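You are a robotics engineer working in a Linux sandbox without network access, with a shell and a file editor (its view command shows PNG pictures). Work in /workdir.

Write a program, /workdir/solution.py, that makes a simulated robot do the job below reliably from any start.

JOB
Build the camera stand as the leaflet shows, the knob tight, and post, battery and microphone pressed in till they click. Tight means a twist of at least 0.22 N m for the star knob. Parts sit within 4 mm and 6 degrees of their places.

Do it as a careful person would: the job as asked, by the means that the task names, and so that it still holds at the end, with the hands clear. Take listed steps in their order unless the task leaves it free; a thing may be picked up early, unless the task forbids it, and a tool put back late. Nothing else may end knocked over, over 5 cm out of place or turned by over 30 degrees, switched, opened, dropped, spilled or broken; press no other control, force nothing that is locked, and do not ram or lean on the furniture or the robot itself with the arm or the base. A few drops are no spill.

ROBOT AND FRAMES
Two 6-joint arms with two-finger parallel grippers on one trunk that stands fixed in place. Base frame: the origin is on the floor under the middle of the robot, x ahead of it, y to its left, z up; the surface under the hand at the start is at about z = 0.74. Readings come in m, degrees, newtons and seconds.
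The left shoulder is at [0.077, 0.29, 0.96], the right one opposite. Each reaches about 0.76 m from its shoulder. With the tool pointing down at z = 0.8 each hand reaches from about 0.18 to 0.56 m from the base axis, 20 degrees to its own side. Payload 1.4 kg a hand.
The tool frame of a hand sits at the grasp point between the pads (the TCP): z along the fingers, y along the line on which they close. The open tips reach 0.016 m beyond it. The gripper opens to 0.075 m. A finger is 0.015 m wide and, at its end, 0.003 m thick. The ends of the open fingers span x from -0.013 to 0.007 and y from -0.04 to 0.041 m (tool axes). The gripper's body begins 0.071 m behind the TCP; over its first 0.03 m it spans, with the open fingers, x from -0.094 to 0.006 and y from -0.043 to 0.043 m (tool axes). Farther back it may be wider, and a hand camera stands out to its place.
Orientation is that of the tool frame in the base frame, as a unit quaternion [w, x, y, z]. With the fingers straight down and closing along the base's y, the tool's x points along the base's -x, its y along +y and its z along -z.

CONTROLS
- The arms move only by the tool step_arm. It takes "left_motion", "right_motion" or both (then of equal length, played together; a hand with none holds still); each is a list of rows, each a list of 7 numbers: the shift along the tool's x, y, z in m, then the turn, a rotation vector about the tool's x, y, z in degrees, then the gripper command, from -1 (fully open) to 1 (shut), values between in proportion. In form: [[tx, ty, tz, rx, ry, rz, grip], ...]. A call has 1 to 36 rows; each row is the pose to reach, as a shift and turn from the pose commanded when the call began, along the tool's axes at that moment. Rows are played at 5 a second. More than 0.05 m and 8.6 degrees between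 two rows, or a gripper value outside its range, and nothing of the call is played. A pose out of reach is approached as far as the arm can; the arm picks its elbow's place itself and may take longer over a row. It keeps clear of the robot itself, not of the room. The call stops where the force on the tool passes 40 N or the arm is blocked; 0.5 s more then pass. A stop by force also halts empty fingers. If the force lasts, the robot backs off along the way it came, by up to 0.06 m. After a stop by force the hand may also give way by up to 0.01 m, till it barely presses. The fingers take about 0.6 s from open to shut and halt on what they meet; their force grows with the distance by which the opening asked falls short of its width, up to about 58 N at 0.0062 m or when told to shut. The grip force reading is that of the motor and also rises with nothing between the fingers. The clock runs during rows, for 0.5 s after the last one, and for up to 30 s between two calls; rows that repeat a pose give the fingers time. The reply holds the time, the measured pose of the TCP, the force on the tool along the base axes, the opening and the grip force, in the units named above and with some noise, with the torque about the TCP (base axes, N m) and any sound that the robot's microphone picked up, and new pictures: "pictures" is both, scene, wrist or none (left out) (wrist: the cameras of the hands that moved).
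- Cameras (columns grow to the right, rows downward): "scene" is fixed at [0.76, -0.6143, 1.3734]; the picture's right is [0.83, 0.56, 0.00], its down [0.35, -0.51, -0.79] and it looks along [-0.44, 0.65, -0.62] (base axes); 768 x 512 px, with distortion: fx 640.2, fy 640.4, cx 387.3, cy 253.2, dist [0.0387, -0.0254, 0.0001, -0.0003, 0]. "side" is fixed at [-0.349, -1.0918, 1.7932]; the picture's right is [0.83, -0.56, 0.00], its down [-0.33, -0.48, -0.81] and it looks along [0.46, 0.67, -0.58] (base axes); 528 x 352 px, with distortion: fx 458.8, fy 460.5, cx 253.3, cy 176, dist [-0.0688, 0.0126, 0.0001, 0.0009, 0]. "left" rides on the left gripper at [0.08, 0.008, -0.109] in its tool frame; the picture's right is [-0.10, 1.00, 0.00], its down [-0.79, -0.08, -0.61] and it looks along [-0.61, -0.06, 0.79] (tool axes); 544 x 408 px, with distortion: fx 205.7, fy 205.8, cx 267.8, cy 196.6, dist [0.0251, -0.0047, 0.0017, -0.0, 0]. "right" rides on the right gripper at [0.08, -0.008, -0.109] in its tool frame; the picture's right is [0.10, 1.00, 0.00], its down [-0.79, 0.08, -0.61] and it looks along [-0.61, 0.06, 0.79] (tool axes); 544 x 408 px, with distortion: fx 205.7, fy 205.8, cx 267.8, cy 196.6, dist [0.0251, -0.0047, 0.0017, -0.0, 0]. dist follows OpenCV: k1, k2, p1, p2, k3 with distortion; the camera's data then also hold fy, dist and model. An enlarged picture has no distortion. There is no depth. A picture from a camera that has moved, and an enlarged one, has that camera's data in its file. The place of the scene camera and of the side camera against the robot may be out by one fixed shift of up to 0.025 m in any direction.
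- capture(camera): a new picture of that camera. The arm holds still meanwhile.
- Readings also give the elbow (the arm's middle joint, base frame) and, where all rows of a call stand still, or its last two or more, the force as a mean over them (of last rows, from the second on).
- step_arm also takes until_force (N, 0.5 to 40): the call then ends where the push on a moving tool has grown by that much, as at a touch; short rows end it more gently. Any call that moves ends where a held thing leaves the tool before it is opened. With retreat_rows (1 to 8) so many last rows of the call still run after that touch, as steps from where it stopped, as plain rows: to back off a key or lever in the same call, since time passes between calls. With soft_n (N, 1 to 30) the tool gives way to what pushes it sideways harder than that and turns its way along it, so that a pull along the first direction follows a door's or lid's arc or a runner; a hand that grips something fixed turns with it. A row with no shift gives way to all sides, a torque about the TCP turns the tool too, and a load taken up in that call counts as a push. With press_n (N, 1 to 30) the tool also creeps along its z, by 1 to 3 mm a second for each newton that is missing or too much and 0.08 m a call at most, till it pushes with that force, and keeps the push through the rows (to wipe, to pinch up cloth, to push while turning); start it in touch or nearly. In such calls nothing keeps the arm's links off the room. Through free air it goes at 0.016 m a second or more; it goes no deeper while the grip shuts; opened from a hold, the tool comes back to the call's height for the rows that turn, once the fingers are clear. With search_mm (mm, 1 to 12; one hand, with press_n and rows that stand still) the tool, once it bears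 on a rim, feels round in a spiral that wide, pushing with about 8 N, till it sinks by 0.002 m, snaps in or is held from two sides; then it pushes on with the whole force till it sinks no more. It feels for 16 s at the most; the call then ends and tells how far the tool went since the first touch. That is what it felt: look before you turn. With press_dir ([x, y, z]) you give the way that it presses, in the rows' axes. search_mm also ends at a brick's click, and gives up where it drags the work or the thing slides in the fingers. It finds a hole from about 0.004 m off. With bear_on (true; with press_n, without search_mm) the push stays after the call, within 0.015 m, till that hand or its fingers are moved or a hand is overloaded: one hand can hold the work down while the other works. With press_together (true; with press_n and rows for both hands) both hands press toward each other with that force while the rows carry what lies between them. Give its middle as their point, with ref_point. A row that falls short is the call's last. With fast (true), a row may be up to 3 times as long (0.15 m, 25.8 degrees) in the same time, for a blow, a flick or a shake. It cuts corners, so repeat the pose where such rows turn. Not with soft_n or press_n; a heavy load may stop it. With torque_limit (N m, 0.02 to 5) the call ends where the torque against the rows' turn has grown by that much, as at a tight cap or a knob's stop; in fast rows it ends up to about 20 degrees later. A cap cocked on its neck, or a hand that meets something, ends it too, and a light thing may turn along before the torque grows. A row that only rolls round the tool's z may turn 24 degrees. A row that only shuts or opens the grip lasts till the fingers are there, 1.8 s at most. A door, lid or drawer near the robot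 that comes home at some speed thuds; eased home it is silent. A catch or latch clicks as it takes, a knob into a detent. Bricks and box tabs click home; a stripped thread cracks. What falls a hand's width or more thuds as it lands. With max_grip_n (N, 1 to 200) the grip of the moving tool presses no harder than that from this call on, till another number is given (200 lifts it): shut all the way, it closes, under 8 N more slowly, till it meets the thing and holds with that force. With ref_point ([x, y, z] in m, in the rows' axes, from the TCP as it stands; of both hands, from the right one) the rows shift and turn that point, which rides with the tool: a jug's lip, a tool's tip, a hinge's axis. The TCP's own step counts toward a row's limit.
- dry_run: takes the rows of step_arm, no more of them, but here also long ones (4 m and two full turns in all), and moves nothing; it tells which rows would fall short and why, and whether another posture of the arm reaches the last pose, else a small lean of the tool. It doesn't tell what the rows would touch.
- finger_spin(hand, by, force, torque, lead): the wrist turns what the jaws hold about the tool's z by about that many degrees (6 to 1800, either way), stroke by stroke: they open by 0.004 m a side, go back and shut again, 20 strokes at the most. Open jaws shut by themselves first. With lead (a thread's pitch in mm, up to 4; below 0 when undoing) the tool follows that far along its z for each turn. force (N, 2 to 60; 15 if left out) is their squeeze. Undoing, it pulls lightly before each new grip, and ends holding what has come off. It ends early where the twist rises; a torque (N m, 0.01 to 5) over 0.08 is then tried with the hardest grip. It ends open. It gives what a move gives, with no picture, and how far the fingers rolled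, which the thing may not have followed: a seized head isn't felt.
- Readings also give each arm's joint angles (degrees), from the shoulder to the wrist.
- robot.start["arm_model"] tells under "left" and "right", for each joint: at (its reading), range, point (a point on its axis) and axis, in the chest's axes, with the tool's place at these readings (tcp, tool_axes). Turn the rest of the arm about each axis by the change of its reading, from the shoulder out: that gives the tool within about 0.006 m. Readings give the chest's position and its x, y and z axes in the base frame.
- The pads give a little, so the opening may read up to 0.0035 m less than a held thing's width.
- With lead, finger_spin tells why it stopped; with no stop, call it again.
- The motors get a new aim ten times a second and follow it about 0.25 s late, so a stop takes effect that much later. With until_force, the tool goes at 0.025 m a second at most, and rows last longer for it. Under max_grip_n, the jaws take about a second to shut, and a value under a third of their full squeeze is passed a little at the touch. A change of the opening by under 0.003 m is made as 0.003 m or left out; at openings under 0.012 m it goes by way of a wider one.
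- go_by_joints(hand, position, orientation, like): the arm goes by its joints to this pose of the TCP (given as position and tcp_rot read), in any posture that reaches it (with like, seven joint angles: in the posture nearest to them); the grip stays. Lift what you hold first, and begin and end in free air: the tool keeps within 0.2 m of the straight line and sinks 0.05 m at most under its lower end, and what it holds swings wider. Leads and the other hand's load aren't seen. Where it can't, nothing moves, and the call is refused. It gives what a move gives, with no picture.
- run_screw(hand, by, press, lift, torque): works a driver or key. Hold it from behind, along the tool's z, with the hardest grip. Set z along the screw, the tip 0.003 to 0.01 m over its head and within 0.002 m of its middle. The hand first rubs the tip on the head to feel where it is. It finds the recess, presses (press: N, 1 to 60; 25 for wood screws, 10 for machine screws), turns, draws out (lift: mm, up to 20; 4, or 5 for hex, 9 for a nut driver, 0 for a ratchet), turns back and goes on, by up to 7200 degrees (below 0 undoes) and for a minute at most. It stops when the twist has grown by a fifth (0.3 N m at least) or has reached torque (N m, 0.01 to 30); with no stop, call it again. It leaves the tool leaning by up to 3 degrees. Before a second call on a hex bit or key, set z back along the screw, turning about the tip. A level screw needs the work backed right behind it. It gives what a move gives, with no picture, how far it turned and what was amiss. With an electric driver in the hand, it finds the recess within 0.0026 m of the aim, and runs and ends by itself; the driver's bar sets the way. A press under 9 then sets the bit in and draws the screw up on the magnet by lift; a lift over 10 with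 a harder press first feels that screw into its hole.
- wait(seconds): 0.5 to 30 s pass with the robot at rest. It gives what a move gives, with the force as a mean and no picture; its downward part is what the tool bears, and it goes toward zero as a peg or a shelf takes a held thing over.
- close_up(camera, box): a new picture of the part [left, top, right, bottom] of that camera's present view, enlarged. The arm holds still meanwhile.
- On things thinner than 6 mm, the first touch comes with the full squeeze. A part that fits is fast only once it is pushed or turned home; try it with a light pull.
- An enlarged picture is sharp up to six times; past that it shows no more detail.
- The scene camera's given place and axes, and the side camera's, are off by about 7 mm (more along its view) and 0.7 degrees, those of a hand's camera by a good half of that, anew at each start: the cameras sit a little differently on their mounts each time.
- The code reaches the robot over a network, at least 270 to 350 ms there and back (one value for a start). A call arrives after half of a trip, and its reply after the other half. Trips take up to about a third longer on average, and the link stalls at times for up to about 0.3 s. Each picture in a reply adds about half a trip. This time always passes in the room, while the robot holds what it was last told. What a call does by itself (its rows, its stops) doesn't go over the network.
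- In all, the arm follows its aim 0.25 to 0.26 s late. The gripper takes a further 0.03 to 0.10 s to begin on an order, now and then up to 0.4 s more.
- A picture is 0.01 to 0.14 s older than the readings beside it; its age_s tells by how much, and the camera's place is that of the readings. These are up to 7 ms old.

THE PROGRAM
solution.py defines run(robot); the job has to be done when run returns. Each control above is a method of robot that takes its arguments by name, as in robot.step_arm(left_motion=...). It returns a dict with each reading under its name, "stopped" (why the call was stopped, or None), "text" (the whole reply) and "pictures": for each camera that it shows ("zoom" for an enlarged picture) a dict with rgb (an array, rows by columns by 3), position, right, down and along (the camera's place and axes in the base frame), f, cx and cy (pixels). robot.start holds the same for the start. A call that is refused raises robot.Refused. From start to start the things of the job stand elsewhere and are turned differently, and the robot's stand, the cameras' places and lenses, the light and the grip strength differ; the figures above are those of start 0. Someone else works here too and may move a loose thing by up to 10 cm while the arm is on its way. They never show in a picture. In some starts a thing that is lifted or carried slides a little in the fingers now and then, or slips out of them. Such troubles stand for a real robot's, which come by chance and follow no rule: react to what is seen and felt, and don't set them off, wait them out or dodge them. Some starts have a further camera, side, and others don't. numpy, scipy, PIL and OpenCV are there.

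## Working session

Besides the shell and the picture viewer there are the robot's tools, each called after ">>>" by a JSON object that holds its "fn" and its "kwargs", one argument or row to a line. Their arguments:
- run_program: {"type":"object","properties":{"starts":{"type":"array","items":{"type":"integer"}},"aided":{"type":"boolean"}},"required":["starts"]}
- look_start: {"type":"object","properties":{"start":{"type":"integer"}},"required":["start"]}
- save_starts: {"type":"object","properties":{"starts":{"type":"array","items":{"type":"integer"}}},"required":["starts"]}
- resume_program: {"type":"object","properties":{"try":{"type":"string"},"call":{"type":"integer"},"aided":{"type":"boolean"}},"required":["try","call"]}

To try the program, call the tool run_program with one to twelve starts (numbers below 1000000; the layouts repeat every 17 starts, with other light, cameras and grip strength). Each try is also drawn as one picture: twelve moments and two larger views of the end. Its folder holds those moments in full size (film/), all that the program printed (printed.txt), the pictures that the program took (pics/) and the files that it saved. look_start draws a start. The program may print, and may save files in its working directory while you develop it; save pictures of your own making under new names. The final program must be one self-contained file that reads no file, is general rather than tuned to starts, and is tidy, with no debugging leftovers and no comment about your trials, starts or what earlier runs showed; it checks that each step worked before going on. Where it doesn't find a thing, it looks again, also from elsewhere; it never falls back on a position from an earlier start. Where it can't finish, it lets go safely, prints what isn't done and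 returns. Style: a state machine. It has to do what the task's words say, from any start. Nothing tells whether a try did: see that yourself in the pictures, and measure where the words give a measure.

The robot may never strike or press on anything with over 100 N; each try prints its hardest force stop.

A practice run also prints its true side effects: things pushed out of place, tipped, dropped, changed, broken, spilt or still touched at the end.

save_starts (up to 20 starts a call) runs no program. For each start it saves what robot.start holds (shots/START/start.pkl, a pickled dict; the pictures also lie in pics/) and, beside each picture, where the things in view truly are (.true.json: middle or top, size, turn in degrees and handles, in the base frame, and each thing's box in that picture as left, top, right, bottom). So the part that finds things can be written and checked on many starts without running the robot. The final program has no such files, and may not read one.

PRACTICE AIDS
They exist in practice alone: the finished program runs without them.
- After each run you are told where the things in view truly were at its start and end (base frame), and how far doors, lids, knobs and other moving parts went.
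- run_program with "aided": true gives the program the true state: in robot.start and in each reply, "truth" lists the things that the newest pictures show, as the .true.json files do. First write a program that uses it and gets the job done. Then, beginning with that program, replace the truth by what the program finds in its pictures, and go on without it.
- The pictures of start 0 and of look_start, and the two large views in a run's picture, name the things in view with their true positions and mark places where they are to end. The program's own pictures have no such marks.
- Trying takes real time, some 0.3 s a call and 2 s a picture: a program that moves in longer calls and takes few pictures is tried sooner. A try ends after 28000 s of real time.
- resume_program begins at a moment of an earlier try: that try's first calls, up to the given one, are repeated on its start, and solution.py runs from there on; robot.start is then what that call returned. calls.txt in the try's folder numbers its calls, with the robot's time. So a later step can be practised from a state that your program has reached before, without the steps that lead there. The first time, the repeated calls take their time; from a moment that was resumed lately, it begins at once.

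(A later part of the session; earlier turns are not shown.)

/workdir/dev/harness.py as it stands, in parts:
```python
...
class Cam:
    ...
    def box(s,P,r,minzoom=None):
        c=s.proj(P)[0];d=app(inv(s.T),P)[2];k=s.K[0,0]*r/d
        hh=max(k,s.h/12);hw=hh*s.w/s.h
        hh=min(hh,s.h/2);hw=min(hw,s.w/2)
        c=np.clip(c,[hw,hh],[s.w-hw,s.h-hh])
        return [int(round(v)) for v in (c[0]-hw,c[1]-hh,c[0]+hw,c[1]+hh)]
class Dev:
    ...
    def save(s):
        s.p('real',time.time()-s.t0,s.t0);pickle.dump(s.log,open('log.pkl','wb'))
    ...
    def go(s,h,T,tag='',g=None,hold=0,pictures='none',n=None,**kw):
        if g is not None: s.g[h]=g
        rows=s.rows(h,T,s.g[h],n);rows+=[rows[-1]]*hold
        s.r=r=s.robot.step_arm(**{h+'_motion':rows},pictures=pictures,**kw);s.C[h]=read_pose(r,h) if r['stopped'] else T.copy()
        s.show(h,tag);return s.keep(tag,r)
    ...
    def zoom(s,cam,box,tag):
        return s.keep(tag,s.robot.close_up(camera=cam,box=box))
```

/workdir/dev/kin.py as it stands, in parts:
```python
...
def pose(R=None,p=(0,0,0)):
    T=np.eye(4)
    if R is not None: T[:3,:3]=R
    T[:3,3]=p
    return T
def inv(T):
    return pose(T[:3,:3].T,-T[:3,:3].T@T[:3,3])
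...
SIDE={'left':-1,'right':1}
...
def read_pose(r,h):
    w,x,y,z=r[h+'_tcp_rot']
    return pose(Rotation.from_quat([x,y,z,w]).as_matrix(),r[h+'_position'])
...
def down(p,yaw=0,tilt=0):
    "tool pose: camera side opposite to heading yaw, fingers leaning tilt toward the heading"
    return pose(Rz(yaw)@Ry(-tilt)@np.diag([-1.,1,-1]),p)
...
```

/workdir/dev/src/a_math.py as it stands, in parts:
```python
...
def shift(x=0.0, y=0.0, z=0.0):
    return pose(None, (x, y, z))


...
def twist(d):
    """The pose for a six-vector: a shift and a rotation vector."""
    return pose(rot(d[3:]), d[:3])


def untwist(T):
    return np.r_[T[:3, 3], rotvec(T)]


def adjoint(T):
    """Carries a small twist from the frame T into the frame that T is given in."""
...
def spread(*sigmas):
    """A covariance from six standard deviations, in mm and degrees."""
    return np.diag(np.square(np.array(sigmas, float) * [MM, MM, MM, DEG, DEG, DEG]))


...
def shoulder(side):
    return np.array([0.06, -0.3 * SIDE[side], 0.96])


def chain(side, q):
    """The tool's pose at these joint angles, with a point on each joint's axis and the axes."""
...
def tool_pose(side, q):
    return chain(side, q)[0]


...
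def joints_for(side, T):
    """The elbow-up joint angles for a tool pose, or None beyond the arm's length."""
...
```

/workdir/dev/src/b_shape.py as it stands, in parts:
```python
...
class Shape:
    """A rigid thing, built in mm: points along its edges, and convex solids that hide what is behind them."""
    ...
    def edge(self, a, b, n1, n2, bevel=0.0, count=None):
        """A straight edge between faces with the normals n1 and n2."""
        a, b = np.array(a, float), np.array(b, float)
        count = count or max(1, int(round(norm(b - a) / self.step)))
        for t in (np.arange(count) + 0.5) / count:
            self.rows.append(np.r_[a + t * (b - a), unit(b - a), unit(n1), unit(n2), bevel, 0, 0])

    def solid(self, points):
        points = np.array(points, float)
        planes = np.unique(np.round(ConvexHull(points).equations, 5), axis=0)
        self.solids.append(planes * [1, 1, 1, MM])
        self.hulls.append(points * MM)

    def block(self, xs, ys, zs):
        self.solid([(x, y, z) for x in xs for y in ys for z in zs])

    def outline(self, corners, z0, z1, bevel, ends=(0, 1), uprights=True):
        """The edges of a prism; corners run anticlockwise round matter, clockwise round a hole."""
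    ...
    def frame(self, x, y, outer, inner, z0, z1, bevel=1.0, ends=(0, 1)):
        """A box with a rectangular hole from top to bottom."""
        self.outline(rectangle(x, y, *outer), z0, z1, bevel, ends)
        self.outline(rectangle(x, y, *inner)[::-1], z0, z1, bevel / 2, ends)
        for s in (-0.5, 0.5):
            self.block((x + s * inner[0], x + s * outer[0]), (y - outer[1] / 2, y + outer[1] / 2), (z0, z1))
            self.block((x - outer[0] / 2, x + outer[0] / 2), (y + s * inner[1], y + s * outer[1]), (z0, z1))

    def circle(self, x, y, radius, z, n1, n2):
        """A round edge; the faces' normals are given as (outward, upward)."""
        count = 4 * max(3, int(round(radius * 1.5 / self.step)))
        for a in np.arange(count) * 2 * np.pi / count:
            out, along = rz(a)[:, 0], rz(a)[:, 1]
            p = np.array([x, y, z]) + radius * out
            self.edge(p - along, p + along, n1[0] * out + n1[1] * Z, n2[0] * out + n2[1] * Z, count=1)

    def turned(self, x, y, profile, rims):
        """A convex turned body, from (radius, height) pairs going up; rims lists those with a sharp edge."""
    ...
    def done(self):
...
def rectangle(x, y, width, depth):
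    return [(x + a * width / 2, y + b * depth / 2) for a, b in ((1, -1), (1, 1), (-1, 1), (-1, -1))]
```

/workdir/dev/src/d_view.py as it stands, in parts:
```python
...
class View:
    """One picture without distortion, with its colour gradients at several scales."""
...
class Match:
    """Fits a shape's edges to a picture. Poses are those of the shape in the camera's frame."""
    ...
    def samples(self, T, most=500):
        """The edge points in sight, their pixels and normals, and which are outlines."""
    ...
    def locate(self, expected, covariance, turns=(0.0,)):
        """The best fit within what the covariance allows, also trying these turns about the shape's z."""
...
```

View /workdir/view/v.png

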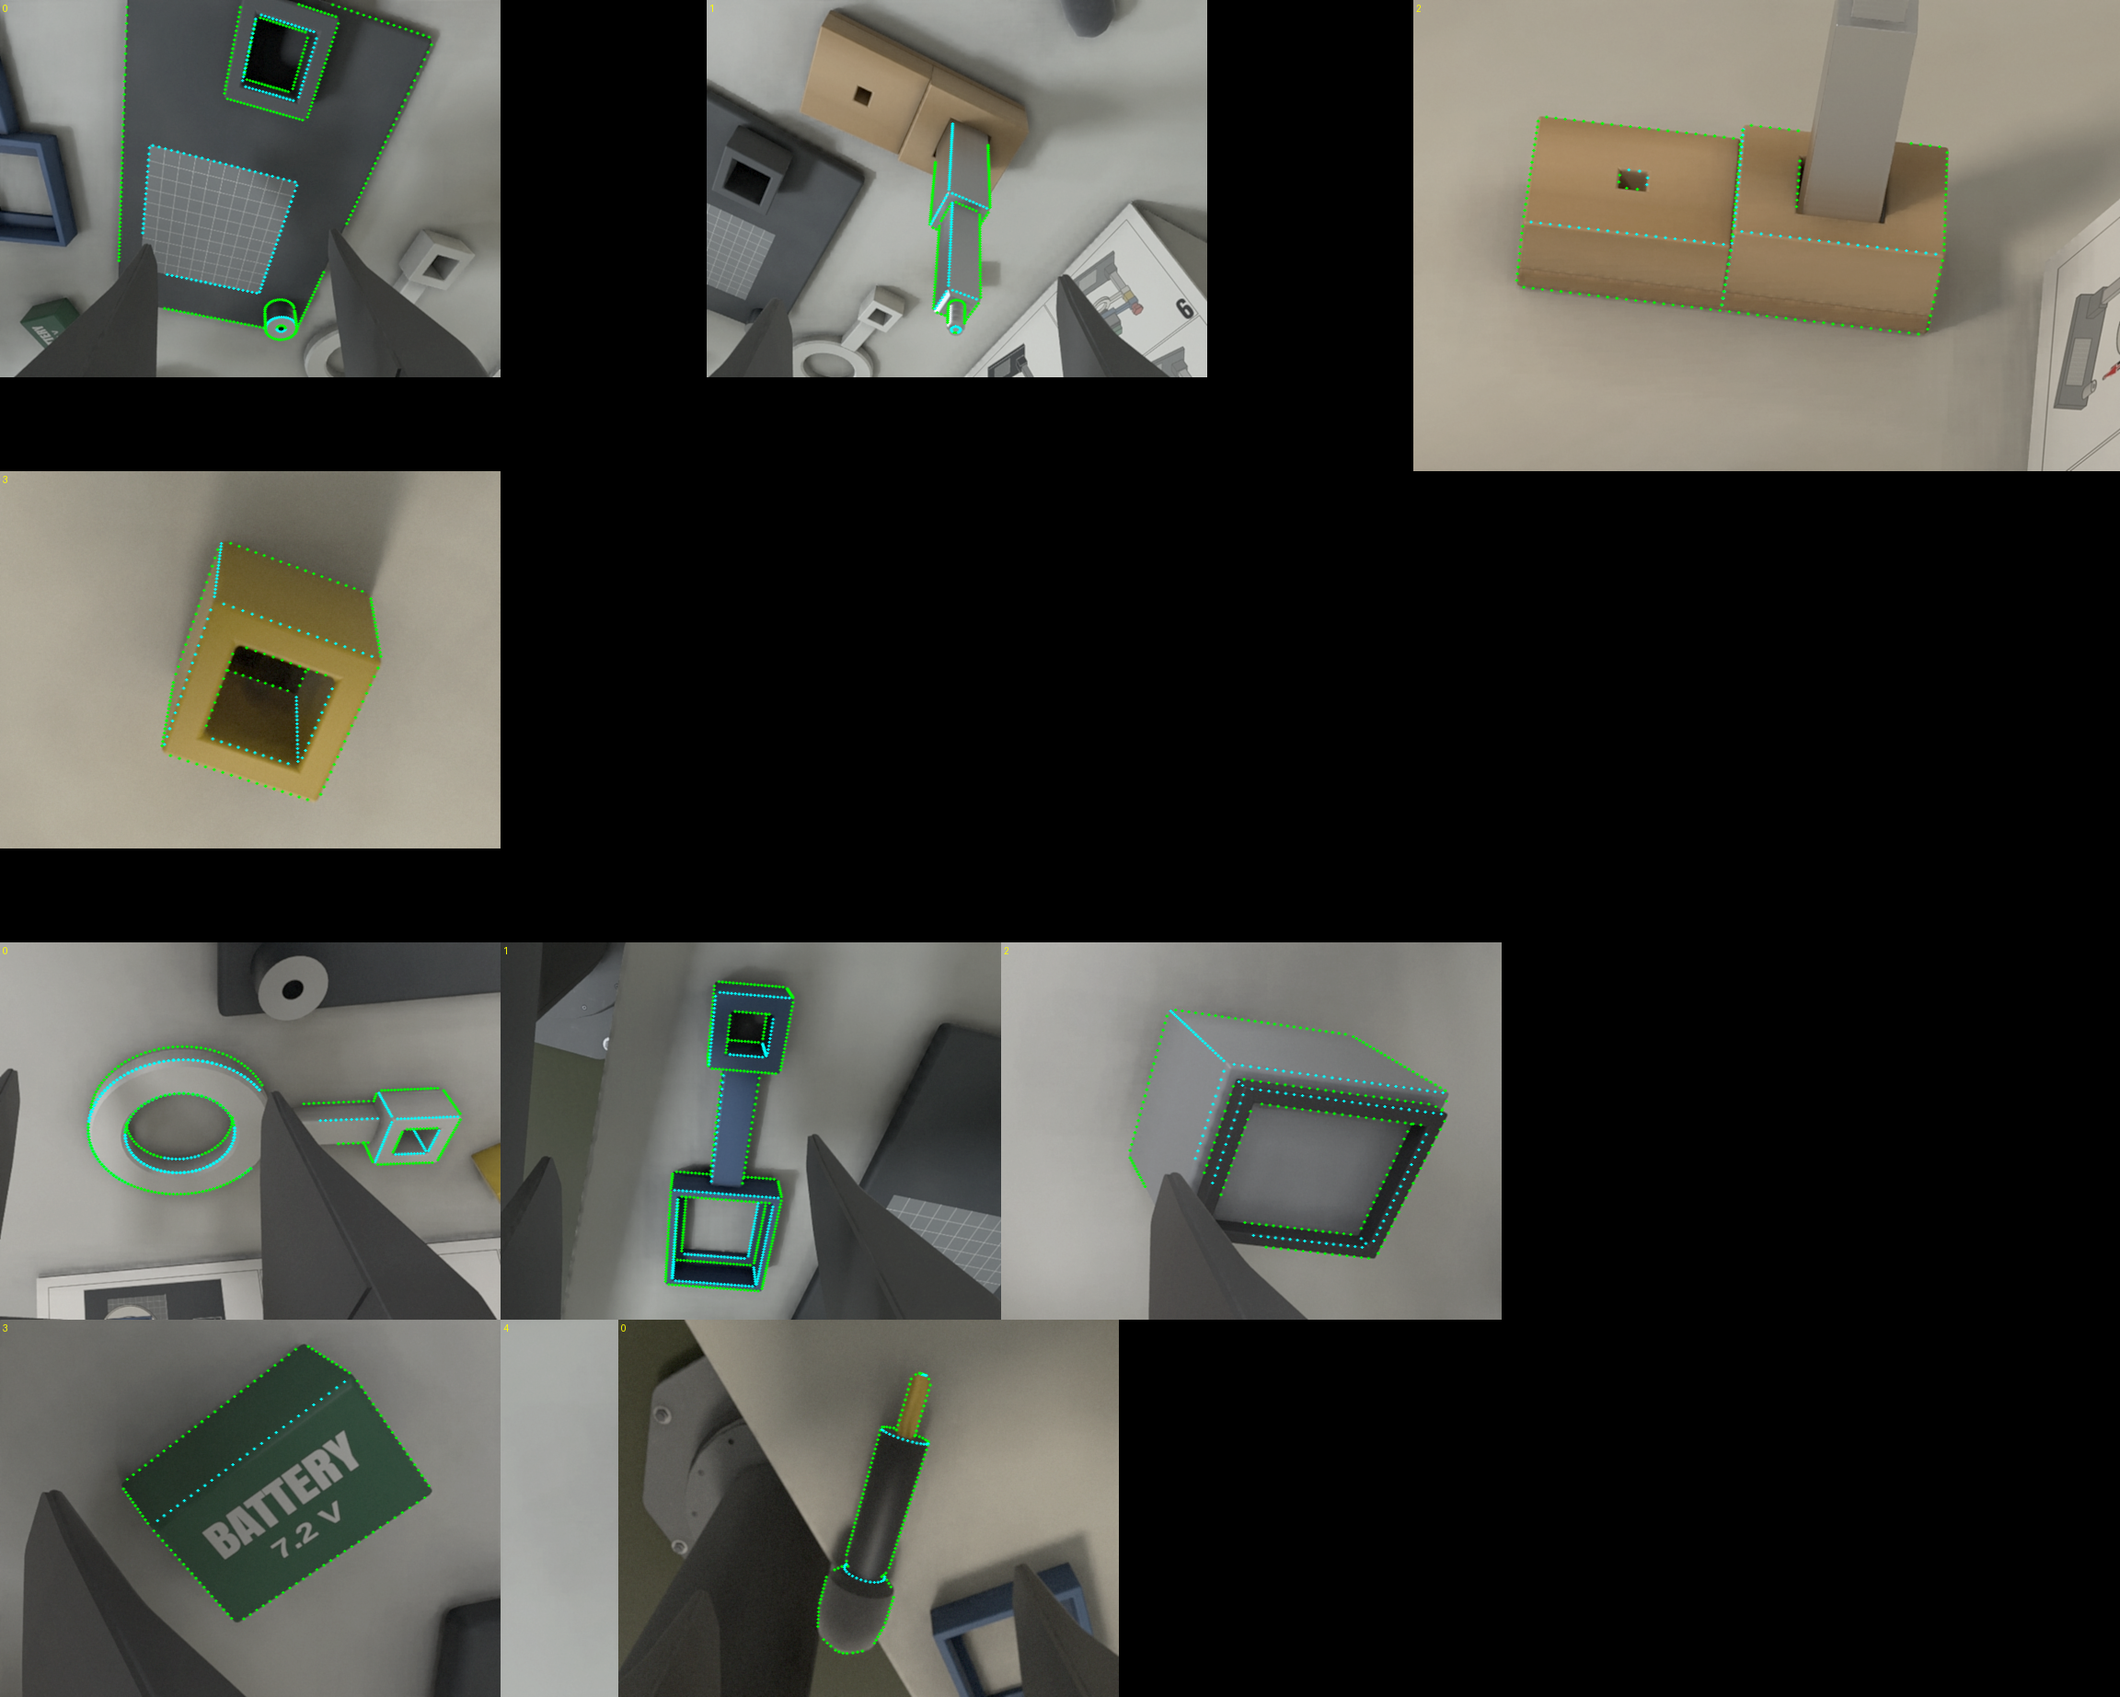

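```bash
cd /workdir/dev; export OMP_NUM_THREADS=1 OPENBLAS_NUM_THREADS=1; cat > src/c_parts.py <<'E'


# --------------------------------------------------- the parts, measured in mm

def plate_shape():
    s = Shape(3)
    s.box(0, 0, 200, 140, 0, 12, 3.0)
    grid = rectangle(23, -12, 85.3, 85.3)
    for k in range(4):
        s.edge((*grid[k], 12.2), (*grid[k - 1], 12.2), Z, Z)
    s.step = 1.5
    s.frame(-75, 0, (38, 38), (24.8, 24.8), 12, 40, 0.5)
    s.rod(78, 50, 11, 12, 31.5)
    s.circle(78, 50, 3.2, 31.5, (-1, 0), (0, 1))
    return s.done()


def block_shape():
    s = Shape(3)
    s.frame(0, 32.5, (52, 65), (28, 28), 0, 34, ends=(1,))
    s.box(0, -32.5, 52, 65, 0, 28, ends=(1,))
    s.outline(rectangle(0, 0, 52, 130), 0, 1, 1.0, ends=(0,))
    s.outline(rectangle(0, -32.5, 8.8, 8.8)[::-1], 27, 28, 0.3, ends=(1,))
    return s.done()


def post_shape():
    s = Shape()
    s.box(0, 0, 24, 24, 0, 100)
    s.box(0, 0, 16, 16, 100, 166)
    s.step = 1
    s.turned(0, 0, [(3.8, 166), (3.8, 177.5), (2, 180)], (0, 2))
    return s.done()


def spacer_shape():
    s = Shape(1.5)
    s.frame(0, 0, (28, 28), (16.7, 16.7), 0, 28)
    return s.done()


def hub_and_bar(end):
    s = Shape(1.5)
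    s.frame(0, 0, (30, 30), (16.7, 16.7), 0, 20)
    s.step = 2
    for y in (-1, 1):
        for z, normal in ((0, -Z), (11.6, Z)):
            s.edge((16, 8 * y, z), (end - 1, 8 * y, z), y * Y, normal, 1.0)
    s.block((15, end), (-8, 8), (0, 11.6))
    return s


def lamp_shape():
    s = hub_and_bar(65)
    for radius, out in ((45, 1), (27, -1)):
        s.circle(110, 0, radius - 0.4 * out, 11, (out, 0), (0, 1))
        s.circle(110, 0, radius - 0.4 * out, 0.4, (out, 0), (0, -1))
    for k in range(12):
        s.solid([(110 + r * np.cos(a), r * np.sin(a), z)
                 for a in (k * np.pi / 6, (k + 1) * np.pi / 6) for r in (28.2, 44.6) for z in (0.4, 11)])
    return s.done()


def arm_shape():
    s = hub_and_bar(77)
    s.frame(110.5, 0, (66, 56), (58.2, 48.1), 0, 18)
    s.outline(rectangle(110.5, 0, 48, 39.5)[::-1], 2, 3, 0.3, ends=(1,))
    for g in (-0.5, 0.5):
        s.block((110.5 + 48 * g, 110.5 + 58.2 * g), (-24, 24), (0, 3))
        s.block((81.5, 139.5), (39.5 * g, 48 * g), (0, 3))
    return s.done()


def knob_shape():
    s = Shape(1.5)
    s.rod(0, 0, 11.5, 0, 14.5, rims=(0,))
    star = [(20, 17.9, 16, 17.9)[k % 4] * rz(k * np.pi / 12)[:2, 0] for k in range(24)]
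    s.outline(star, 14.5, 26, 0, uprights=False)
    for k in range(6):
        R = rz(k * np.pi / 3)
        s.edge(R @ [20, 0, 15.5], R @ [20, 0, 25], R @ rz(0.7) @ X, R @ rz(-0.7) @ X)
        lobe = [(0, 0)] + [star[(4 * k + j) % 24] for j in (-2, 0, 2)]
        s.solid([(x, y, z) for x, y in lobe for z in (14.5, 26)])
    return s.done()


def camera_shape():
    s = Shape()
    s.rod(0, 0, 17.7, 0, 22, rims=(0,))
    s.box(0, 0, 56, 46, 22, 73, 1.5)
    s.frame(0, 0, (50, 40), (43, 33), 73, 80, 0.6)
    return s.done()


def battery_shape():
    s = Shape(1.5)
    s.box(0, 0, 42, 32, 0, 20, 1.3)
    return s.done()


def microphone_shape():
    s = Shape(1.5)
    s.turned(0, 0, [(1.2, 0), (3, 1.5), (3, 18)], (0,))
    s.turned(0, 0, [(7.9, 18), (7.9, 62.5), (6, 66)], (0,))
    s.turned(0, 0, [(7.5, 66), (12.7, 71.5), (12.7, 84), (11, 93), (5, 98)], (0, 4))
    return s.done()


def gripper_shape(opening):
    """The fingers' edges in the tool's frame, with the fingers and the body as solids."""
    s = Shape()
    levels = [(15, -5, 7, 2.5, 2.7), (0, -17.3, 7, 3, 5.5), (-12, -25, 7, 3, 7.6), (-48, -51, 7.2, 4, 22.5),
              (-69, -94, 7.2, 6, 27)]
    for side in (-1, 1):
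        def at(x, y, z):
            return x, side * (y + opening / MM / 2), z
        s.edge(at(7, 0.3, 13.6), at(7, 1.9, 13.6), X, Z - 0.9 * X, count=8)
        s.edge(at(6.7, 3, 14), at(6.8, 7.6, -12.1), X, side * Y - X, count=25)
        s.edge(at(6.8, 7.6, -12.1), at(7.2, 23.3, -50.5), X, side * Y - X, count=30)
        back = [at(-6.7, 0, 12), at(-17.3, 0, 0), at(-30, 0, -20), at(-44, 0, -40)]
        for a, b in zip(back, back[1:]):
            s.edge(a, b, -side * Y, -X, count=12)
        for pair in zip(levels, levels[1:]):
            s.solid([at(x, y, z) for z, x0, x1, y0, y1 in pair for x, y in ((x1, 0), (x1, y1), (x0, 0), (x0, y0))])
    s.block((-94, 10), (-48, 48), (-101, -66))
    return s.done()
E
cat > base.py <<'E'
import sys,glob,pickle,time,os
for f in sorted(glob.glob('/workdir/dev/src/*.py')): exec(compile(open(f).read(),f,'exec'))
np.set_printoptions(precision=2,suppress=True,linewidth=200)
sys.path.insert(0,'/workdir');from tile import tile
TRUE={'plate':('stand plate',(0,0,20)),'post':('square post',(0,0,90)),'block':('post block',(0,0,17)),'spacer':('square spacer',(0,0,14)),'lamp':('ring lamp',(70,0,10)),'arm':('camera arm',(64,0,10)),'camera':('video camera',(0,0,40)),'battery':('camera battery',(0,0,10.3)),'knob':('star knob',(0,0,13)),'microphone':('microphone',(0,0,49))}
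def true_pose(truth,n):
    t=[t for t in truth if t['name']==TRUE[n][0]]
    if not t: return None
    return pose(rz(t[0]['yaw']*DEG),t[0]['centre'])@shift(*-np.array(TRUE[n][1])*MM)
def overlay(view,m,T,gamma=0.7,im=None):
    if im is None: im=np.ascontiguousarray((255*(view.rgb/255.)**gamma).astype(np.uint8))
    _,px,n,o=m.samples(T,3000)
    for p,k in zip(px,o): cv2.circle(im,tuple(np.round(p*16).astype(int)),14,(0,255,0) if k else (0,255,255),-1,cv2.LINE_AA,4)
    return im
def mount0(h):
    s=SIDE[h];R=np.array([[0.097*s,0.9953,0],[-0.7871,0.0767*s,-0.612],[-0.6091,0.0594*s,0.7909]]).T;u,_,v=np.linalg.svd(R);return pose(u@v,[0.08,-0.008*s,-0.109])
E
cat > k1.py <<'E'
from base import *
import kin
sh=plate_shape();G=gripper_shape(.075);out=[]
for run in('004_start8','004_start1','004_start5','004_start10','005_start16','005_start6','005_start0'):
    L=pickle.load(open(f'/workdir/runs/{run}/log.pkl','rb'));W=true_pose(L[0][2]['truth'],'plate');eye={};mt={}
    for h in SIDE:
        v=View(L[0][2]['pictures'][h]);A=adjoint(mount0(h));eye[h]=Match(v,G).locate(inv(mount0(h)),A@spread(4,4,4,.4,.4,.4)@A.T).pose
        mt[h]=inv(kin.read_pose(L[0][2],h))@v.stated_pose
        print(run,h,untwist(inv(mount0(h))@mt[h])*[1e3,1e3,1e3,57,57,57],untwist(inv(mount0(h))@inv(eye[h]))*[1e3,1e3,1e3,57,57,57])
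    for i,(tag,C,r) in enumerate(L):
        if tag.startswith('calz') or tag.endswith('z left stand plate') or tag.endswith('z right stand plate'):
            h=tag.split()[1];v=View(r['pictures']['zoom']);r0=L[i-1][2];Tt=v.stated_pose@inv(mount0(h))
            A=adjoint(inv(W)@Tt);cov=A@spread(8,8,8,3,3,3)@A.T
            f=Match(v,sh,[(G,eye[h],.002)]).locate(inv(v.stated_pose)@W,cov)
            if f is None: continue
            out.append(dict(s=run,h=h,score=f.score,seen=f.share_seen,q=joints_for(h,Tt),qr=np.radians(r0[h+'_joint angles']),qc=joints_for(h,C[h]),rel=f.pose,H=f.information,W=W,Tt=Tt,Tr=kin.read_pose(r0,h),eye=eye[h]))
pickle.dump(out,open('cal.pkl','wb'))
print(len(out),np.percentile([o['score'] for o in out],[5,25,50,75]))
for o in out[:3]: print(o['q']/DEG,o['qr']/DEG,untwist(inv(o['Tr'])@o['Tt'])*[1e3,1e3,1e3,57,57,57])
E
time python3 k1.py
```

```text
004_start8 left [-0.5  -0.77  0.31  0.05  0.02 -0.03] [-0.05 -1.68  4.27 -0.05 -0.34 -0.12]
004_start8 right [ 1.11 -0.16  1.29 -0.02 -0.02  0.04] [ -0.39   2.59 -11.22  -0.26   0.25   0.17]
004_start1 left [-0.53  0.27  0.48  0.1   0.01  0.05] [-2.35 -5.01 -1.77 -0.13 -0.2  -0.12]
004_start1 right [-0.37 -0.43 -0.58  0.03  0.01  0.04] [ 2.1   0.73 -3.99 -0.46  0.23  0.03]
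004_start5 left [-0.28 -0.03  0.55 -0.07  0.01  0.08] [ 3.48  3.44 -5.93 -0.33 -0.1  -0.07]
004_start5 right [-0.65  0.14  0.12 -0.12  0.01  0.06] [-1.44 -2.86 -0.34 -0.18  0.14  0.07]
004_start10 left [ 0.07 -0.58  0.16 -0.04 -0.1   0.03] [ 2.03 -3.47 -4.82  0.04 -0.02  0.07]
004_start10 right [0.22 1.09 0.55 0.1  0.   0.05] [ 3.75  0.13  8.1  -0.21  0.18 -0.14]
005_start16 left [ 0.07 -0.33  0.57 -0.02 -0.04 -0.06] [ 3.53 -1.7   3.56 -0.17 -0.16  0.04]
005_start16 right [-0.27  0.55  0.34 -0.02 -0.13 -0.11] [ 2.41  2.02  7.28 -0.09  0.14  0.12]
005_start6 left [-0.51 -0.13  0.82 -0.01 -0.    0.06] [-0.57  0.98  3.34  0.25 -0.06  0.2 ]
005_start6 right [-0.28 -0.68 -0.81 -0.02  0.    0.05] [ 0.02 -0.44 -9.64  0.12  0.51  0.14]
005_start0 left [-0.6  -0.73  0.42  0.08 -0.04  0.03] [ 3.41  0.55  5.25 -0.26  0.04  0.36]
005_start0 right [ 0.74 -0.49 -0.44  0.1   0.    0.01] [-1.22  1.06  0.24 -0.    0.25  0.05]
139 [0.58 0.64 0.69 0.74]
[61.56 23.23 70.26 67.08 86.14 -2.7 ] [61.5 23.3  0.  70.  67.3 86.1 -2.7] [ 0.1  -0.64  0.71  0.03  0.06  0.11]
[44.88 30.59 69.49 77.89 87.08 76.64] [44.9 30.4  0.  69.6 77.6 87.2 76.5] [ 0.6   0.99  0.6  -0.41  0.19 -0.04]
[45.55 33.83 64.32 80.32 83.84 90.33] [45.4 33.7  0.  64.3 80.4 83.8 90.2] [ 0.93 -0.49  0.94 -0.04 -0.04  0.06]
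real	0m23.795s
user	0m23.502s
sys	0m0.420s
```

```bash
cd /workdir/dev; export OMP_NUM_THREADS=1 OPENBLAS_NUM_THREADS=1; cat > k2.py <<'E'
from base import *
O=[o for o in pickle.load(open('cal.pkl','rb')) if o['score']>0.5]
def torque(h,q):
    T,P,A=chain(h,q)
    ms=[(1,1.3,(P[1]+P[2])/2),(2,1.0,(P[2]+P[3])/2),(3,0.45,(P[3]+P[4])/2),(4,0.4,P[4]+0.01*T[:3,2]),(5,0.7,P[4]+0.08*T[:3,2]+0.005*T[:3,0])]
    return np.array([sum(np.cross(c-P[j],[0,0,-9.81*m])@A[j] for k,m,c in ms if k>=j) for j in range(6)])
prev={}
for o in O:
    o['tau']=torque(o['h'],o['q']);k=(o['s'],o['h']);o['dir']=np.sign(o['q']-prev.get(k,o['q']))*(abs(o['q']-prev.get(k,o['q']))>0.02);prev[k]=o['q']
U=np.array([MM]*3+[DEG]*3)
def feats(o,use):
    F=[np.eye(6)*3*DEG]
    if 'sag' in use: F.append(np.diag(o['tau']*DEG*[0,.3,.4,1.5,1.5,1.5]))
    if 'play' in use: F.append(np.diag(np.tanh(o['tau']/0.05)*DEG*.7))
    if 'dir' in use: F.append(np.diag(o['dir']*DEG*.4))
    if 'gain' in use: F.append(np.diag((o['q']-np.radians([30,20,90,60,90,0]))*.03))
    if 'sin' in use: F+=[np.diag(np.sin(o['q'])*2*DEG),np.diag(np.cos(o['q'])*2*DEG)]
    return np.hstack(F)
def run(use,verbose=False):
  allr=[];allq=[];cost=0
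  for s in sorted({o['s'] for o in O}):
    S=[o for o in O if o['s']==s];nf=feats(S[0],use).shape[1];m=nf+18;x=np.zeros(6+2*m)
    def model(x,o):
        W=o['W']@twist(x[:6]*U*[.3,.3,.01,.01,.01,.3]);y=x[6:].reshape(2,-1)[int(o['h']=='right')]
        q=o['q']+feats(o,use)@y[:nf];B=np.eye(4)
        if 'base' in use: c=shift(*shoulder(o['h']));B=c@twist(y[nf:nf+6]*U*[3,3,3,1,1,1])@inv(c)
        E=twist(y[nf+6:nf+12]*U*[.6,.6,.6,.3,.3,.3])@o['eye']
        Tt=B@tool_pose(o['h'],q)
        if 'tool' in use: Tt=Tt@twist(y[nf+12:]*U*[3,3,3,1,1,1])
        return Tt,W@inv(o['rel'])@E
    def res(x,o):
        a,b=model(x,o);e=untwist(inv(a)@b);return np.r_[a[:3,:3]@e[:3],a[:3,:3]@e[3:]]/U
    sg=np.array([.6,.6,.6,.2,.2,.2])
    for it in range(3):
        H=np.eye(len(x));g=-x.copy()
        for o in S:
            r=res(x,o)/sg;J=np.zeros((6,len(x)));b=6+m*(o['h']=='right')
            for k in[*range(6),*range(b,b+m)]:
                y=x.copy();y[k]+=1e-3;J[:,k]=(res(y,o)/sg-r)/1e-3
            w=1/(1+(r@r)/30) if it else 1
            H+=w*J.T@J;g-=w*J.T@r
        x=x+np.linalg.solve(H,g)
    E=np.array([res(x,o) for o in S]);allr.append(E);cost+=(15*np.log(1+((E/sg)**2).sum(1)/30)).sum()+x@x/2+np.linalg.slogdet(H)[1]/2
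    if verbose and s[2]=='4':
        for y in x[6:].reshape(2,-1): print(s,' | '.join(str(np.round(y[i:i+6],1)) for i in range(0,nf,6)),'eye',np.round(y[nf+6:nf+12],1))
    if verbose==2 and s=='004_start8':
        for o,e in zip(S,E):
            a,b=model(x,o);print(o['h'],np.round(o['q']/DEG),o['dir'],e,(joints_for(o['h'],b)-joints_for(o['h'],a))/DEG)
  E=np.vstack(allr);print(use,'cost %.0f'%cost,'rms',np.sqrt((E**2).mean(0)),'mad',np.median(abs(E),0)*1.48)
if __name__=='__main__':
  for use in sys.argv[1:]: run(use.split(','),use.count('!'))
E
(python3 k2.py none sag base play > o1.txt &  python3 k2.py dir gain tool sin > o2.txt; wait); cat o1.txt o2.txt
```

```text
['none'] cost 1341 rms [1.35 1.53 1.71 0.22 0.21 0.18] mad [0.9  1.41 1.09 0.17 0.18 0.15]
['sag'] cost 1205 rms [1.33 1.33 1.01 0.26 0.21 0.18] mad [0.73 1.26 0.72 0.18 0.18 0.17]
['base'] cost 904 rms [1.05 0.92 0.91 0.15 0.16 0.16] mad [0.71 0.74 0.52 0.12 0.16 0.15]
['play'] cost 1334 rms [1.32 1.42 1.7  0.25 0.2  0.18] mad [0.83 1.27 1.07 0.17 0.16 0.17]
['dir'] cost 1293 rms [1.26 1.24 1.36 0.23 0.21 0.17] mad [0.65 1.01 1.06 0.17 0.21 0.12]
['gain'] cost 1135 rms [1.02 0.93 1.06 0.24 0.25 0.22] mad [0.68 0.83 0.85 0.16 0.2  0.21]
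['tool'] cost 1317 rms [1.41 1.49 1.53 0.21 0.22 0.18] mad [0.86 1.25 0.91 0.18 0.18 0.16]
['sin'] cost 1167 rms [0.97 0.9  1.04 0.24 0.24 0.2 ] mad [0.62 0.79 0.78 0.16 0.19 0.17]
```

```bash
cd /workdir/dev; export OMP_NUM_THREADS=1 OPENBLAS_NUM_THREADS=1; (python3 k2.py base,sag base,dir base,gain base,play > o1.txt &  python3 k2.py base,tool base,sin 'base,sag,dir,gain,play,!,!'  > o2.txt; wait); cat o1.txt o2.txt
```

```text
['base', 'sag'] cost 905 rms [1.   0.82 0.83 0.14 0.14 0.15] mad [0.6  0.71 0.44 0.13 0.14 0.15]
['base', 'dir'] cost 955 rms [0.96 0.78 0.81 0.14 0.16 0.13] mad [0.53 0.63 0.5  0.11 0.16 0.1 ]
['base', 'gain'] cost 954 rms [0.96 0.79 0.81 0.13 0.15 0.14] mad [0.55 0.73 0.46 0.14 0.16 0.13]
['base', 'play'] cost 917 rms [1.04 0.87 0.89 0.15 0.15 0.15] mad [0.66 0.66 0.51 0.12 0.14 0.15]
['base', 'tool'] cost 940 rms [1.05 0.89 0.9  0.14 0.15 0.16] mad [0.69 0.73 0.48 0.13 0.15 0.15]
['base', 'sin'] cost 999 rms [0.92 0.77 0.78 0.14 0.15 0.13] mad [0.54 0.7  0.44 0.13 0.16 0.09]
004_start1 [ 0.1 -0.3  0.1 -0.1  0.3 -0.8] | [ 0.   0.1 -0.3  0.2 -0.4 -0. ] | [ 0.  -0.1  0.   0.1  0.3 -0. ] | [-0.4  0.1  0.1 -0.1 -0.   0. ] | [ 0.1  0.2  0.2 -0.   0.2 -0. ] eye [ 0.2 -0.7 -1.3 -0.9  0.2 -0.3]
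004_start1 [-0.2  0.  -0.1  0.8 -0.2  0.5] | [0.  0.2 0.2 0.4 0.  0. ] | [ 0.   0.  -0.   0.1  0.2  0. ] | [-0.3 -0.2 -0.1  0.1 -0.1 -0.1] | [ 0.1  0.   0.2  0.1  0.2 -0. ] eye [ 0.1 -1.1 -1.7 -0.7  0.1  0. ]
004_start10 [-0.1 -0.2  0.1 -0.1 -0.3  0.1] | [ 0.   0.5 -0.4  0.4  0.1 -0. ] | [ 0.  -0.1  0.  -0.  -0.1 -0.1] | [-0.2  0.1  0.1 -0.1 -0.1 -0. ] | [-0.3 -0.6  0.   0.1 -0.4 -0.1] eye [ 0.4 -1.7 -1.2 -0.6  0.  -0.6]
004_start10 [ 0.3 -0.1  0.1 -1.1  0.4 -0.3] | [ 0.   0.3  0.1  0.1  0.2 -0. ] | [ 0.  -0.   0.   0.2 -0.1 -0. ] | [-0.2  0.1 -0.1  0.  -0.2 -0. ] | [-0.  -0.2  0.1  0.1 -0.2  0. ] eye [ 0.1 -1.4 -0.9 -0.4 -0.2 -0.1]
004_start5 [ 0.2  0.3 -0.1  0.1  0.7  0.6] | [ 0.  -0.   0.4  0.1  0.2 -0. ] | [ 0.   0.1 -0.   0.1  0.1 -0. ] | [-0.3  0.1  0.1  0.1  0.  -0. ] | [ 0.1  0.3  0.1 -0.  -0.1  0. ] eye [-0.3 -1.1 -0.4 -0.7 -0.5  0.1]
004_start5 [0.  0.1 0.2 0.6 0.3 1.3] | [ 0.   0.1 -0.1  0.3 -0.1  0. ] | [ 0.   0.   0.1 -0.   0.2  0. ] | [-0.3 -0.1  0.1  0.2 -0.  -0.1] | [ 0.   0.4  0.2  0.2 -0.  -0. ] eye [-1.   0.1 -1.3 -0.9 -0.   1.2]
004_start8 [ 0.  -0.3  0.4 -1.4 -0.5  0.1] | [ 0.   0.3 -0.6 -0.1  0.2  0. ] | [ 0.  -0.1  0.1 -0.3 -0.   0. ] | [-0.   0.2 -0.2 -0.3 -0.  -0.1] | [ 0.3 -0.2 -0.  -0.2 -0.3  0.1] eye [ 0.   0.1 -0.3 -1.   0.5  0.3]
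004_start8 [-0.3 -0.2  0.4  0.7 -0.2  1. ] | [ 0.   0.7 -0.8  0.7  0.1 -0. ] | [ 0.  -0.1  0.1  0.  -0.  -0. ] | [-0.3 -0.3 -0.2 -0.1 -0.1 -0.1] | [-0.2 -0.5  0.3  0.3 -0.1 -0. ] eye [-0.4 -1.2 -0.6 -0.6  0.2  0.6]
left [45. 31. 69. 78. 87. 77.] [0. 0. 0. 0. 0. 0.] [-0.6  -0.33 -0.36 -0.16 -0.02 -0.14] [ 0.05 -0.15  0.33 -0.31 -0.11 -0.07]
left [46. 34. 64. 80. 84. 90.] [ 0.  1. -1.  1. -1.  1.] [ 0.29  0.74  0.32 -0.1  -0.04  0.2 ] [-0.11 -0.25  0.33 -0.19 -0.03  0.09]
left [46. 43. 63. 71. 91. 72.] [ 0.  1. -1. -1.  1. -1.] [-0.03  0.36 -0.03 -0.07 -0.21  0.04] [ 0.01 -0.29  0.49 -0.39  0.11  0.03]
left [ 67.  15.  84.  48. 101.  25.] [ 1. -1.  1. -1.  1. -1.] [-6.34  3.05  5.37  0.27  0.22  0.03] [ 0.71 -0.71 -0.55  1.71  0.37  0.66]
left [ 65.  26.  85.  39. 104.  30.] [-1.  1.  0. -1.  1.  1.] [ 1.04 -0.35 -0.92  0.02 -0.04  0.07] [-0.08  0.2  -0.07 -0.13  0.03 -0.04]
left [47. 49. 43. 73. 93. 28.] [-1.  1. -1.  1. -1. -1.] [-0.64 -0.05 -0.4  -0.14 -0.22 -0.04] [ 0.09 -0.51  1.01 -0.75  0.09  0.02]
left [43. 21. 95. 55. 96. 49.] [-1. -1.  1. -1.  1.  1.] [-0.29  0.5  -0.17 -0.12 -0.   -0.11] [-0.07 -0.18  0.29 -0.21 -0.13 -0.15]
left [ 61.  16.  77.  57. 109.  37.] [ 1. -1. -1.  1.  1. -1.] [ 1.28 -0.94 -0.71  0.41  0.2   0.27] [-0.06  0.78 -1.01  0.74  0.13  0.18]
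left [ 55.  22.  73.  69. 109.  57.] [-1.  1. -1.  1.  0.  1.] [-0.02 -0.47  0.75  0.11  0.26  0.01] [-0.02  0.37 -0.74  0.62 -0.15  0.04]
left [48. 22. 86. 61. 98. 53.] [-1.  0.  1. -1. -1. -1.] [ 0.25 -0.17 -0.07 -0.03  0.05 -0.05] [-0.04  0.07 -0.08  0.01 -0.08 -0.07]
left [ 51.  -4. 109.  37.  97.  15.] [ 1. -1.  1. -1. -1. -1.] [ 0.3  -0.27 -0.11  0.05 -0.1   0.17] [ 0.09  0.08 -0.03 -0.05  0.26  0.12]
right [ 27.  20.  83.  50.  76. -27.] [0. 0. 0. 0. 0. 0.] [ 0.89 -1.11 -0.21  0.01  0.01 -0.09] [-0.2   0.07 -0.06  0.01 -0.05 -0.09]
right [  5.  31.  94.  25.  67. -34.] [-1.  1.  1. -1. -1. -1.] [ 0.07  0.36  0.04  0.08 -0.12  0.03] [ 0.02 -0.07  0.15 -0.23 -0.07  0.03]
right [ 30.  37.  81.  45.  83. -21.] [ 1.  1. -1.  1.  1.  1.] [-0.78  0.1   0.19 -0.01  0.11  0.23] [ 0.04 -0.04  0.02  0.16 -0.09 -0.18]
right [ 38.  18.  82.  77.  86. -44.] [ 1. -1.  1.  1.  1. -1.] [-0.3   0.94 -0.04 -0.25  0.17 -0.04] [ 0.19  0.36 -0.43  0.35  0.11  0.23]
right [  7.  -2. 115.  54.  57. -68.] [-1. -1.  1. -1. -1. -1.] [ 0.11  0.38  0.25 -0.04 -0.03 -0.14] [ 0.1  -0.08  0.02 -0.13  0.08  0.28]
right [  4. -20. 117.  52.  72. -27.] [-1. -1.  1. -1.  1.  1.] [-1.5  -0.54  0.81 -0.1  -0.21 -0.3 ] [ 0.02 -0.57  0.25  0.03  0.25  0.24]
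right [ 11.  23.  88.  58.  76. -53.] [ 1.  1. -1.  1.  1. -1.] [ 1.02  0.78 -0.17 -0.12  0.25 -0.06] [ 0.12  0.5  -0.7   0.41  0.1   0.17]
right [ 35.   6. 107.  56.  98.  37.] [ 1. -1.  1. -1.  1.  1.] [ 1.36 -1.06 -0.47  0.24  0.2   0.16] [-0.46  0.15 -0.06 -0.13 -0.39 -0.57]
right [23. 43. 64. 78. 83. 51.] [-1.  1. -1.  1. -1.  1.] [-0.01  0.49  0.41 -0.12 -0.04 -0.09] [ 0.09  0.02 -0.16  0.12  0.1   0.19]
right [28. 12. 82. 81. 93. 33.] [ 1. -1.  1.  1.  1. -1.] [ 0.42 -0.45 -0.8   0.12  0.04  0.03] [-0.16 -0.01  0.2  -0.22 -0.13 -0.19]
right [19. 39. 62. 74. 93. 30.] [-1.  1. -1. -1.  0. -1.] [-0.02  0.41  0.81 -0.05  0.1  -0.03] [ 0.05  0.19 -0.5   0.42  0.02  0.09]
right [ 28.  29.  90.  55.  80. -59.] [ 1. -1.  1. -1. -1. -1.] [ 0.05 -0.75  0.45  0.13 -0.15  0.12] [-0.12 -0.26  0.29 -0.17 -0.06 -0.24]
right [ 44.  18. 105.  54.  87. -38.] [ 1. -1.  1. -1.  1.  1.] [-0.81  0.13 -0.26 -0.06 -0.09  0.04] [ 0.16 -0.11  0.22 -0.14  0.11  0.12]
right [ 10.  23.  82.  63.  55. -71.] [-1.  1. -1.  1. -1. -1.] [-0.04 -0.05 -1.01  0.12 -0.1  -0.01] [-0.05 -0.13  0.45 -0.43 -0.11 -0.02]
['base', 'sag', 'dir', 'gain', 'play', '!', '!'] cost 1069 rms [0.9  0.65 0.7  0.14 0.13 0.12] mad [0.46 0.57 0.41 0.14 0.14 0.08]
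```

```bash
cd /workdir/dev; export OMP_NUM_THREADS=1 OPENBLAS_NUM_THREADS=1; sed -i "s/'eye',np.round(y\[nf+6:nf+12\],1))/'base',np.round(y[nf:nf+6],1),'eye',np.round(y[nf+6:nf+12],1))/" k2.py; python3 k2.py 'base,sag,!'
```

```text
004_start1 [ 0.1 -0.4  0.4 -0.1  0.3 -0.9] | [ 0.   0.2 -0.5  0.5 -0.2  0. ] base [-0.2 -0.6  0.7  0.4  0.5 -0. ] eye [ 0.  -1.  -1.3 -0.6  0.  -0.2]
004_start1 [-0.2 -0.  -0.   0.8 -0.2  0.5] | [ 0.   0.1  0.1  0.2 -0.2 -0. ] base [ 3.3  0.5  0.4 -0.3 -0.3 -0.1] eye [-0.1 -0.6 -1.6 -1.2 -0.   0.2]
004_start10 [-0.2 -0.3  0.   0.  -0.4  0. ] | [ 0.   0.2 -0.   0.2  0.4  0. ] base [-0.5 -0.2  0.2  0.9 -0.2  0.1] eye [ 0.2 -1.4 -1.3 -0.6 -0.1 -0.3]
004_start10 [ 0.3 -0.1  0.1 -1.   0.4 -0.3] | [ 0.   0.2  0.2  0.2  0.6 -0. ] base [-3.  -0.5  1.1 -0.2 -0.6  0.1] eye [ 0.  -1.4 -0.9 -0.4 -0.3 -0.1]
004_start5 [ 0.2  0.1  0.2 -0.   0.8  0.6] | [ 0.   0.2  0.1  0.3  0.6 -0. ] base [ 1.1 -0.4  1.6 -0.1 -0.9 -0.1] eye [-0.5 -0.8 -0.3 -0.7 -0.5  0.3]
004_start5 [ 0.  -0.1  0.4  0.5  0.3  1.4] | [ 0.   0.2 -0.1  0.1  0.4  0. ] base [ 3.1  0.4  0.4 -0.2 -0.8  0. ] eye [-1.   0.1 -1.2 -1.1 -0.1  1.2]
004_start8 [ 0.1 -0.2  0.2 -1.7 -0.6  0.1] | [ 0.   0.2 -0.2 -0.   0.8  0. ] base [-4.4  2.4  0.7 -0.4 -0.5 -0. ] eye [-0.1 -0.2 -0.3 -0.9  0.3  0.4]
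004_start8 [-0.3 -0.1  0.6  0.7 -0.2  1. ] | [ 0.   0.2 -0.9  0.6 -0.3 -0. ] base [ 3.   0.3  0.1 -0.1 -0.2 -0.1] eye [-0.4 -0.5 -0.5 -0.7 -0.   0.4]
['base', 'sag', '!'] cost 905 rms [1.   0.82 0.83 0.14 0.14 0.15] mad [0.6  0.71 0.44 0.13 0.14 0.15]
```

```bash
cd /workdir; cat > solution.py <<'E'
import sys
sys.path.insert(0,'/workdir/dev')
from harness import *
import base as B
def run(robot):
    d=Dev(robot);tr={t['name']:t for t in robot.start['truth']};c=np.array(tr['stand plate']['centre'])
    rng=np.random.default_rng(1)
    park={'left':down([0.25,0.27,1.0],0,0.1),'right':down([0.25,-0.3,1.0],0,0.1)}
    for h in SIDE: d.go(h,park[h])
    for h in ('right','left'):
        T=down([c[0]+0.02,c[1],0.86],0.6*SIDE[h],0.3);U=T.copy();U[2,3]=0.93;d.go(h,U);d.go(h,T)
        q=B.joints_for(h,T);v=np.zeros(6);off=np.zeros(6)
        for k in range(60):
            v=0.6*v+rng.normal(0,0.2,6)-0.08*off;off+=v
            r=d.go(h,B.tool_pose(h,q+np.radians(off*[1,1,1,2,2,2])),f'step {h}',hold=1)
            cam=Cam({**robot.start['pictures'][h]});cam.T=read_pose(r,h)@inv(read_pose(robot.start,h))@cam.T
            d.zoom(h,cam.box(c,0.1),f'z {h}')
        d.go(h,U);d.go(h,park[h])
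    d.save()
E
```

```text
(no output)
```

>>> {"fn": "run_program", "kwargs": {
  "starts": [0,8],
  "aided": true
}}

```text
start 0: the program ran to its end; ended at 217 s after 250 calls; force stops 0; side effects: none; picture: runs/006_start0/film.png
truly, at the start (base frame, m): stand plate middle [0.41, -0.084, 0.76], turned -85.0 degrees; ring lamp middle [0.597, -0.044, 0.75], turned -113.0 degrees; square spacer middle [0.385, 0.208, 0.754], turned 133.0 degrees; camera arm middle [0.279, 0.049, 0.75], turned 87.0 degrees; video camera middle [0.366, -0.29, 0.78], turned 11.0 degrees; square post middle [0.539, 0.217, 0.838], turned -59.0 degrees; star knob middle [0.438, 0.076, 0.753], turned -103.0 degrees; camera battery middle [0.591, -0.193, 0.75], turned 155.0 degrees; microphone middle [0.255, 0.173, 0.75], turned -16.0 degrees; post block middle [0.511, 0.2, 0.757], turned -59.0 degrees; swap box lid flap middle [0.44, -0.398, 0.741], turned to 0.0 degrees (shut 90.0, open 0.0); swap box left lid wing middle [0.324, -0.501, 0.741], turned to 0.0 degrees (shut 90.0, open 0.0)
truly, at the end (base frame, m): stand plate middle [0.41, -0.084, 0.76], turned -85.0 degrees; ring lamp middle [0.597, -0.044, 0.75], turned -113.0 degrees; square spacer middle [0.385, 0.208, 0.754], turned 133.0 degrees; camera arm middle [0.279, 0.049, 0.75], turned 87.0 degrees; video camera middle [0.366, -0.29, 0.78], turned 11.0 degrees; square post middle [0.539, 0.217, 0.838], turned -59.0 degrees; star knob middle [0.438, 0.076, 0.753], turned -103.0 degrees; camera battery middle [0.591, -0.193, 0.75], turned 155.0 degrees; microphone middle [0.255, 0.173, 0.75], turned -16.0 degrees; swap box lid flap middle [0.44, -0.398, 0.741], turned to 0.0 degrees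 (shut 90.0, open 0.0); swap box left lid wing middle [0.324, -0.501, 0.741], turned to 0.0 degrees (shut 90.0, open 0.0); swap box lid middle [0.44, -0.504, 0.741], turned to 0.0 degrees (shut 90.0, open 0.0); post block middle [0.511, 0.2, 0.757], turned -59.0 degrees; swap box left back ear middle [0.314, -0.616, 0.741], turned to 0.0 degrees (shut 90.0, open 0.0); swap box right lid wing middle [0.556, -0.501, 0.741], turned to 0.0 degrees (shut 90.0, open 0.0)
truly, parts that move: swap box lid flap turns from 90 (shut) to 0 (open) degrees: 0 at the start, 0 to 0 on the way, 0 at the end; swap box left lid wing turns from 90 (shut) to 0 (open) degrees: 0 at the start, 0 to 0 on the way, 0 at the end; swap box lid turns from 90 (shut) to 0 (open) degrees: 0 at the start, 0 to 0 on the way, 0 at the end; swap box left back ear turns from 90 (shut) to 0 (open) degrees: 0 at the start, 0 to 0 on the way, 0 at the end; swap box right lid wing turns from 90 (shut) to 0 (open) degrees: 0 at the start, 0 to 0 on the way, 0 at the end

start 8: the program crashed; ended at 113 s after 128 calls; force stops 0; side effects: none; picture: runs/006_start8/film.png
truly, at the start (base frame, m): stand plate middle [0.484, -0.058, 0.76], turned -96.0 degrees; ring lamp middle [0.649, -0.117, 0.75], turned -97.0 degrees; square spacer middle [0.653, 0.065, 0.754], turned 127.0 degrees; camera arm middle [0.345, 0.01, 0.75], turned -85.0 degrees; video camera middle [0.415, -0.328, 0.78], turned 7.0 degrees; square post middle [0.612, 0.152, 0.838], turned -77.0 degrees; star knob middle [0.334, 0.239, 0.753], turned -6.0 degrees; camera battery middle [0.345, -0.15, 0.75], turned -16.0 degrees; microphone middle [0.51, 0.178, 0.75], turned 59.0 degrees; post block middle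 [0.58, 0.145, 0.757], turned -77.0 degrees; swap box lid flap middle [0.49, -0.398, 0.741], turned to 0.0 degrees (shut 90.0, open 0.0)
truly, at the end (base frame, m): stand plate middle [0.484, -0.058, 0.76], turned -96.0 degrees; ring lamp middle [0.649, -0.117, 0.75], turned -97.0 degrees; square spacer middle [0.653, 0.065, 0.754], turned 127.0 degrees; camera arm middle [0.345, 0.01, 0.75], turned -85.0 degrees; video camera middle [0.415, -0.328, 0.78], turned 7.0 degrees; square post middle [0.612, 0.152, 0.838], turned -77.0 degrees; star knob middle [0.334, 0.239, 0.753], turned -6.0 degrees; camera battery middle [0.345, -0.15, 0.75], turned -16.0 degrees; microphone middle [0.51, 0.178, 0.75], turned 59.0 degrees; post block middle [0.58, 0.145, 0.757], turned -77.0 degrees; swap box left lid wing middle [0.374, -0.501, 0.741], turned to 0.0 degrees (shut 90.0, open 0.0); swap box lid flap middle [0.49, -0.398, 0.741], turned to 0.0 degrees (shut 90.0, open 0.0); stand leaflet middle [0.839, -0.053, 0.873], turned -88.0 degrees; swap box lid middle [0.49, -0.504, 0.741], turned to 0.0 degrees (shut 90.0, open 0.0); swap box left back ear middle [0.364, -0.616, 0.741], turned to 0.0 degrees (shut 90.0, open 0.0)
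truly, parts that move: swap box lid flap turns from 90 (shut) to 0 (open) degrees: 0 at the start, 0 to 0 on the way, 0 at the end; swap box left lid wing turns from 90 (shut) to 0 (open) degrees: 0 at the start, 0 to 0 on the way, 0 at the end; swap box lid turns from 90 (shut) to 0 (open) degrees: 0 at the start, 0 to 0 on the way, 0 at the end; swap box left back ear turns from 90 (shut) to 0 (open) degrees: 0 at the start, 0 to 0 on the way, 0 at the end
Traceback (most recent call last):
  File "solution.py", line 15, in run
    r=d.go(h,B.tool_pose(h,q+np.radians(off*[1,1,1,2,2,2])),f'step {h}',hold=1)
                           ~^~~~~~~~~~~~~~~~~~~~~~~~~~~~~~
TypeError: unsupported operand type(s) for +: 'NoneType' and 'float'
```

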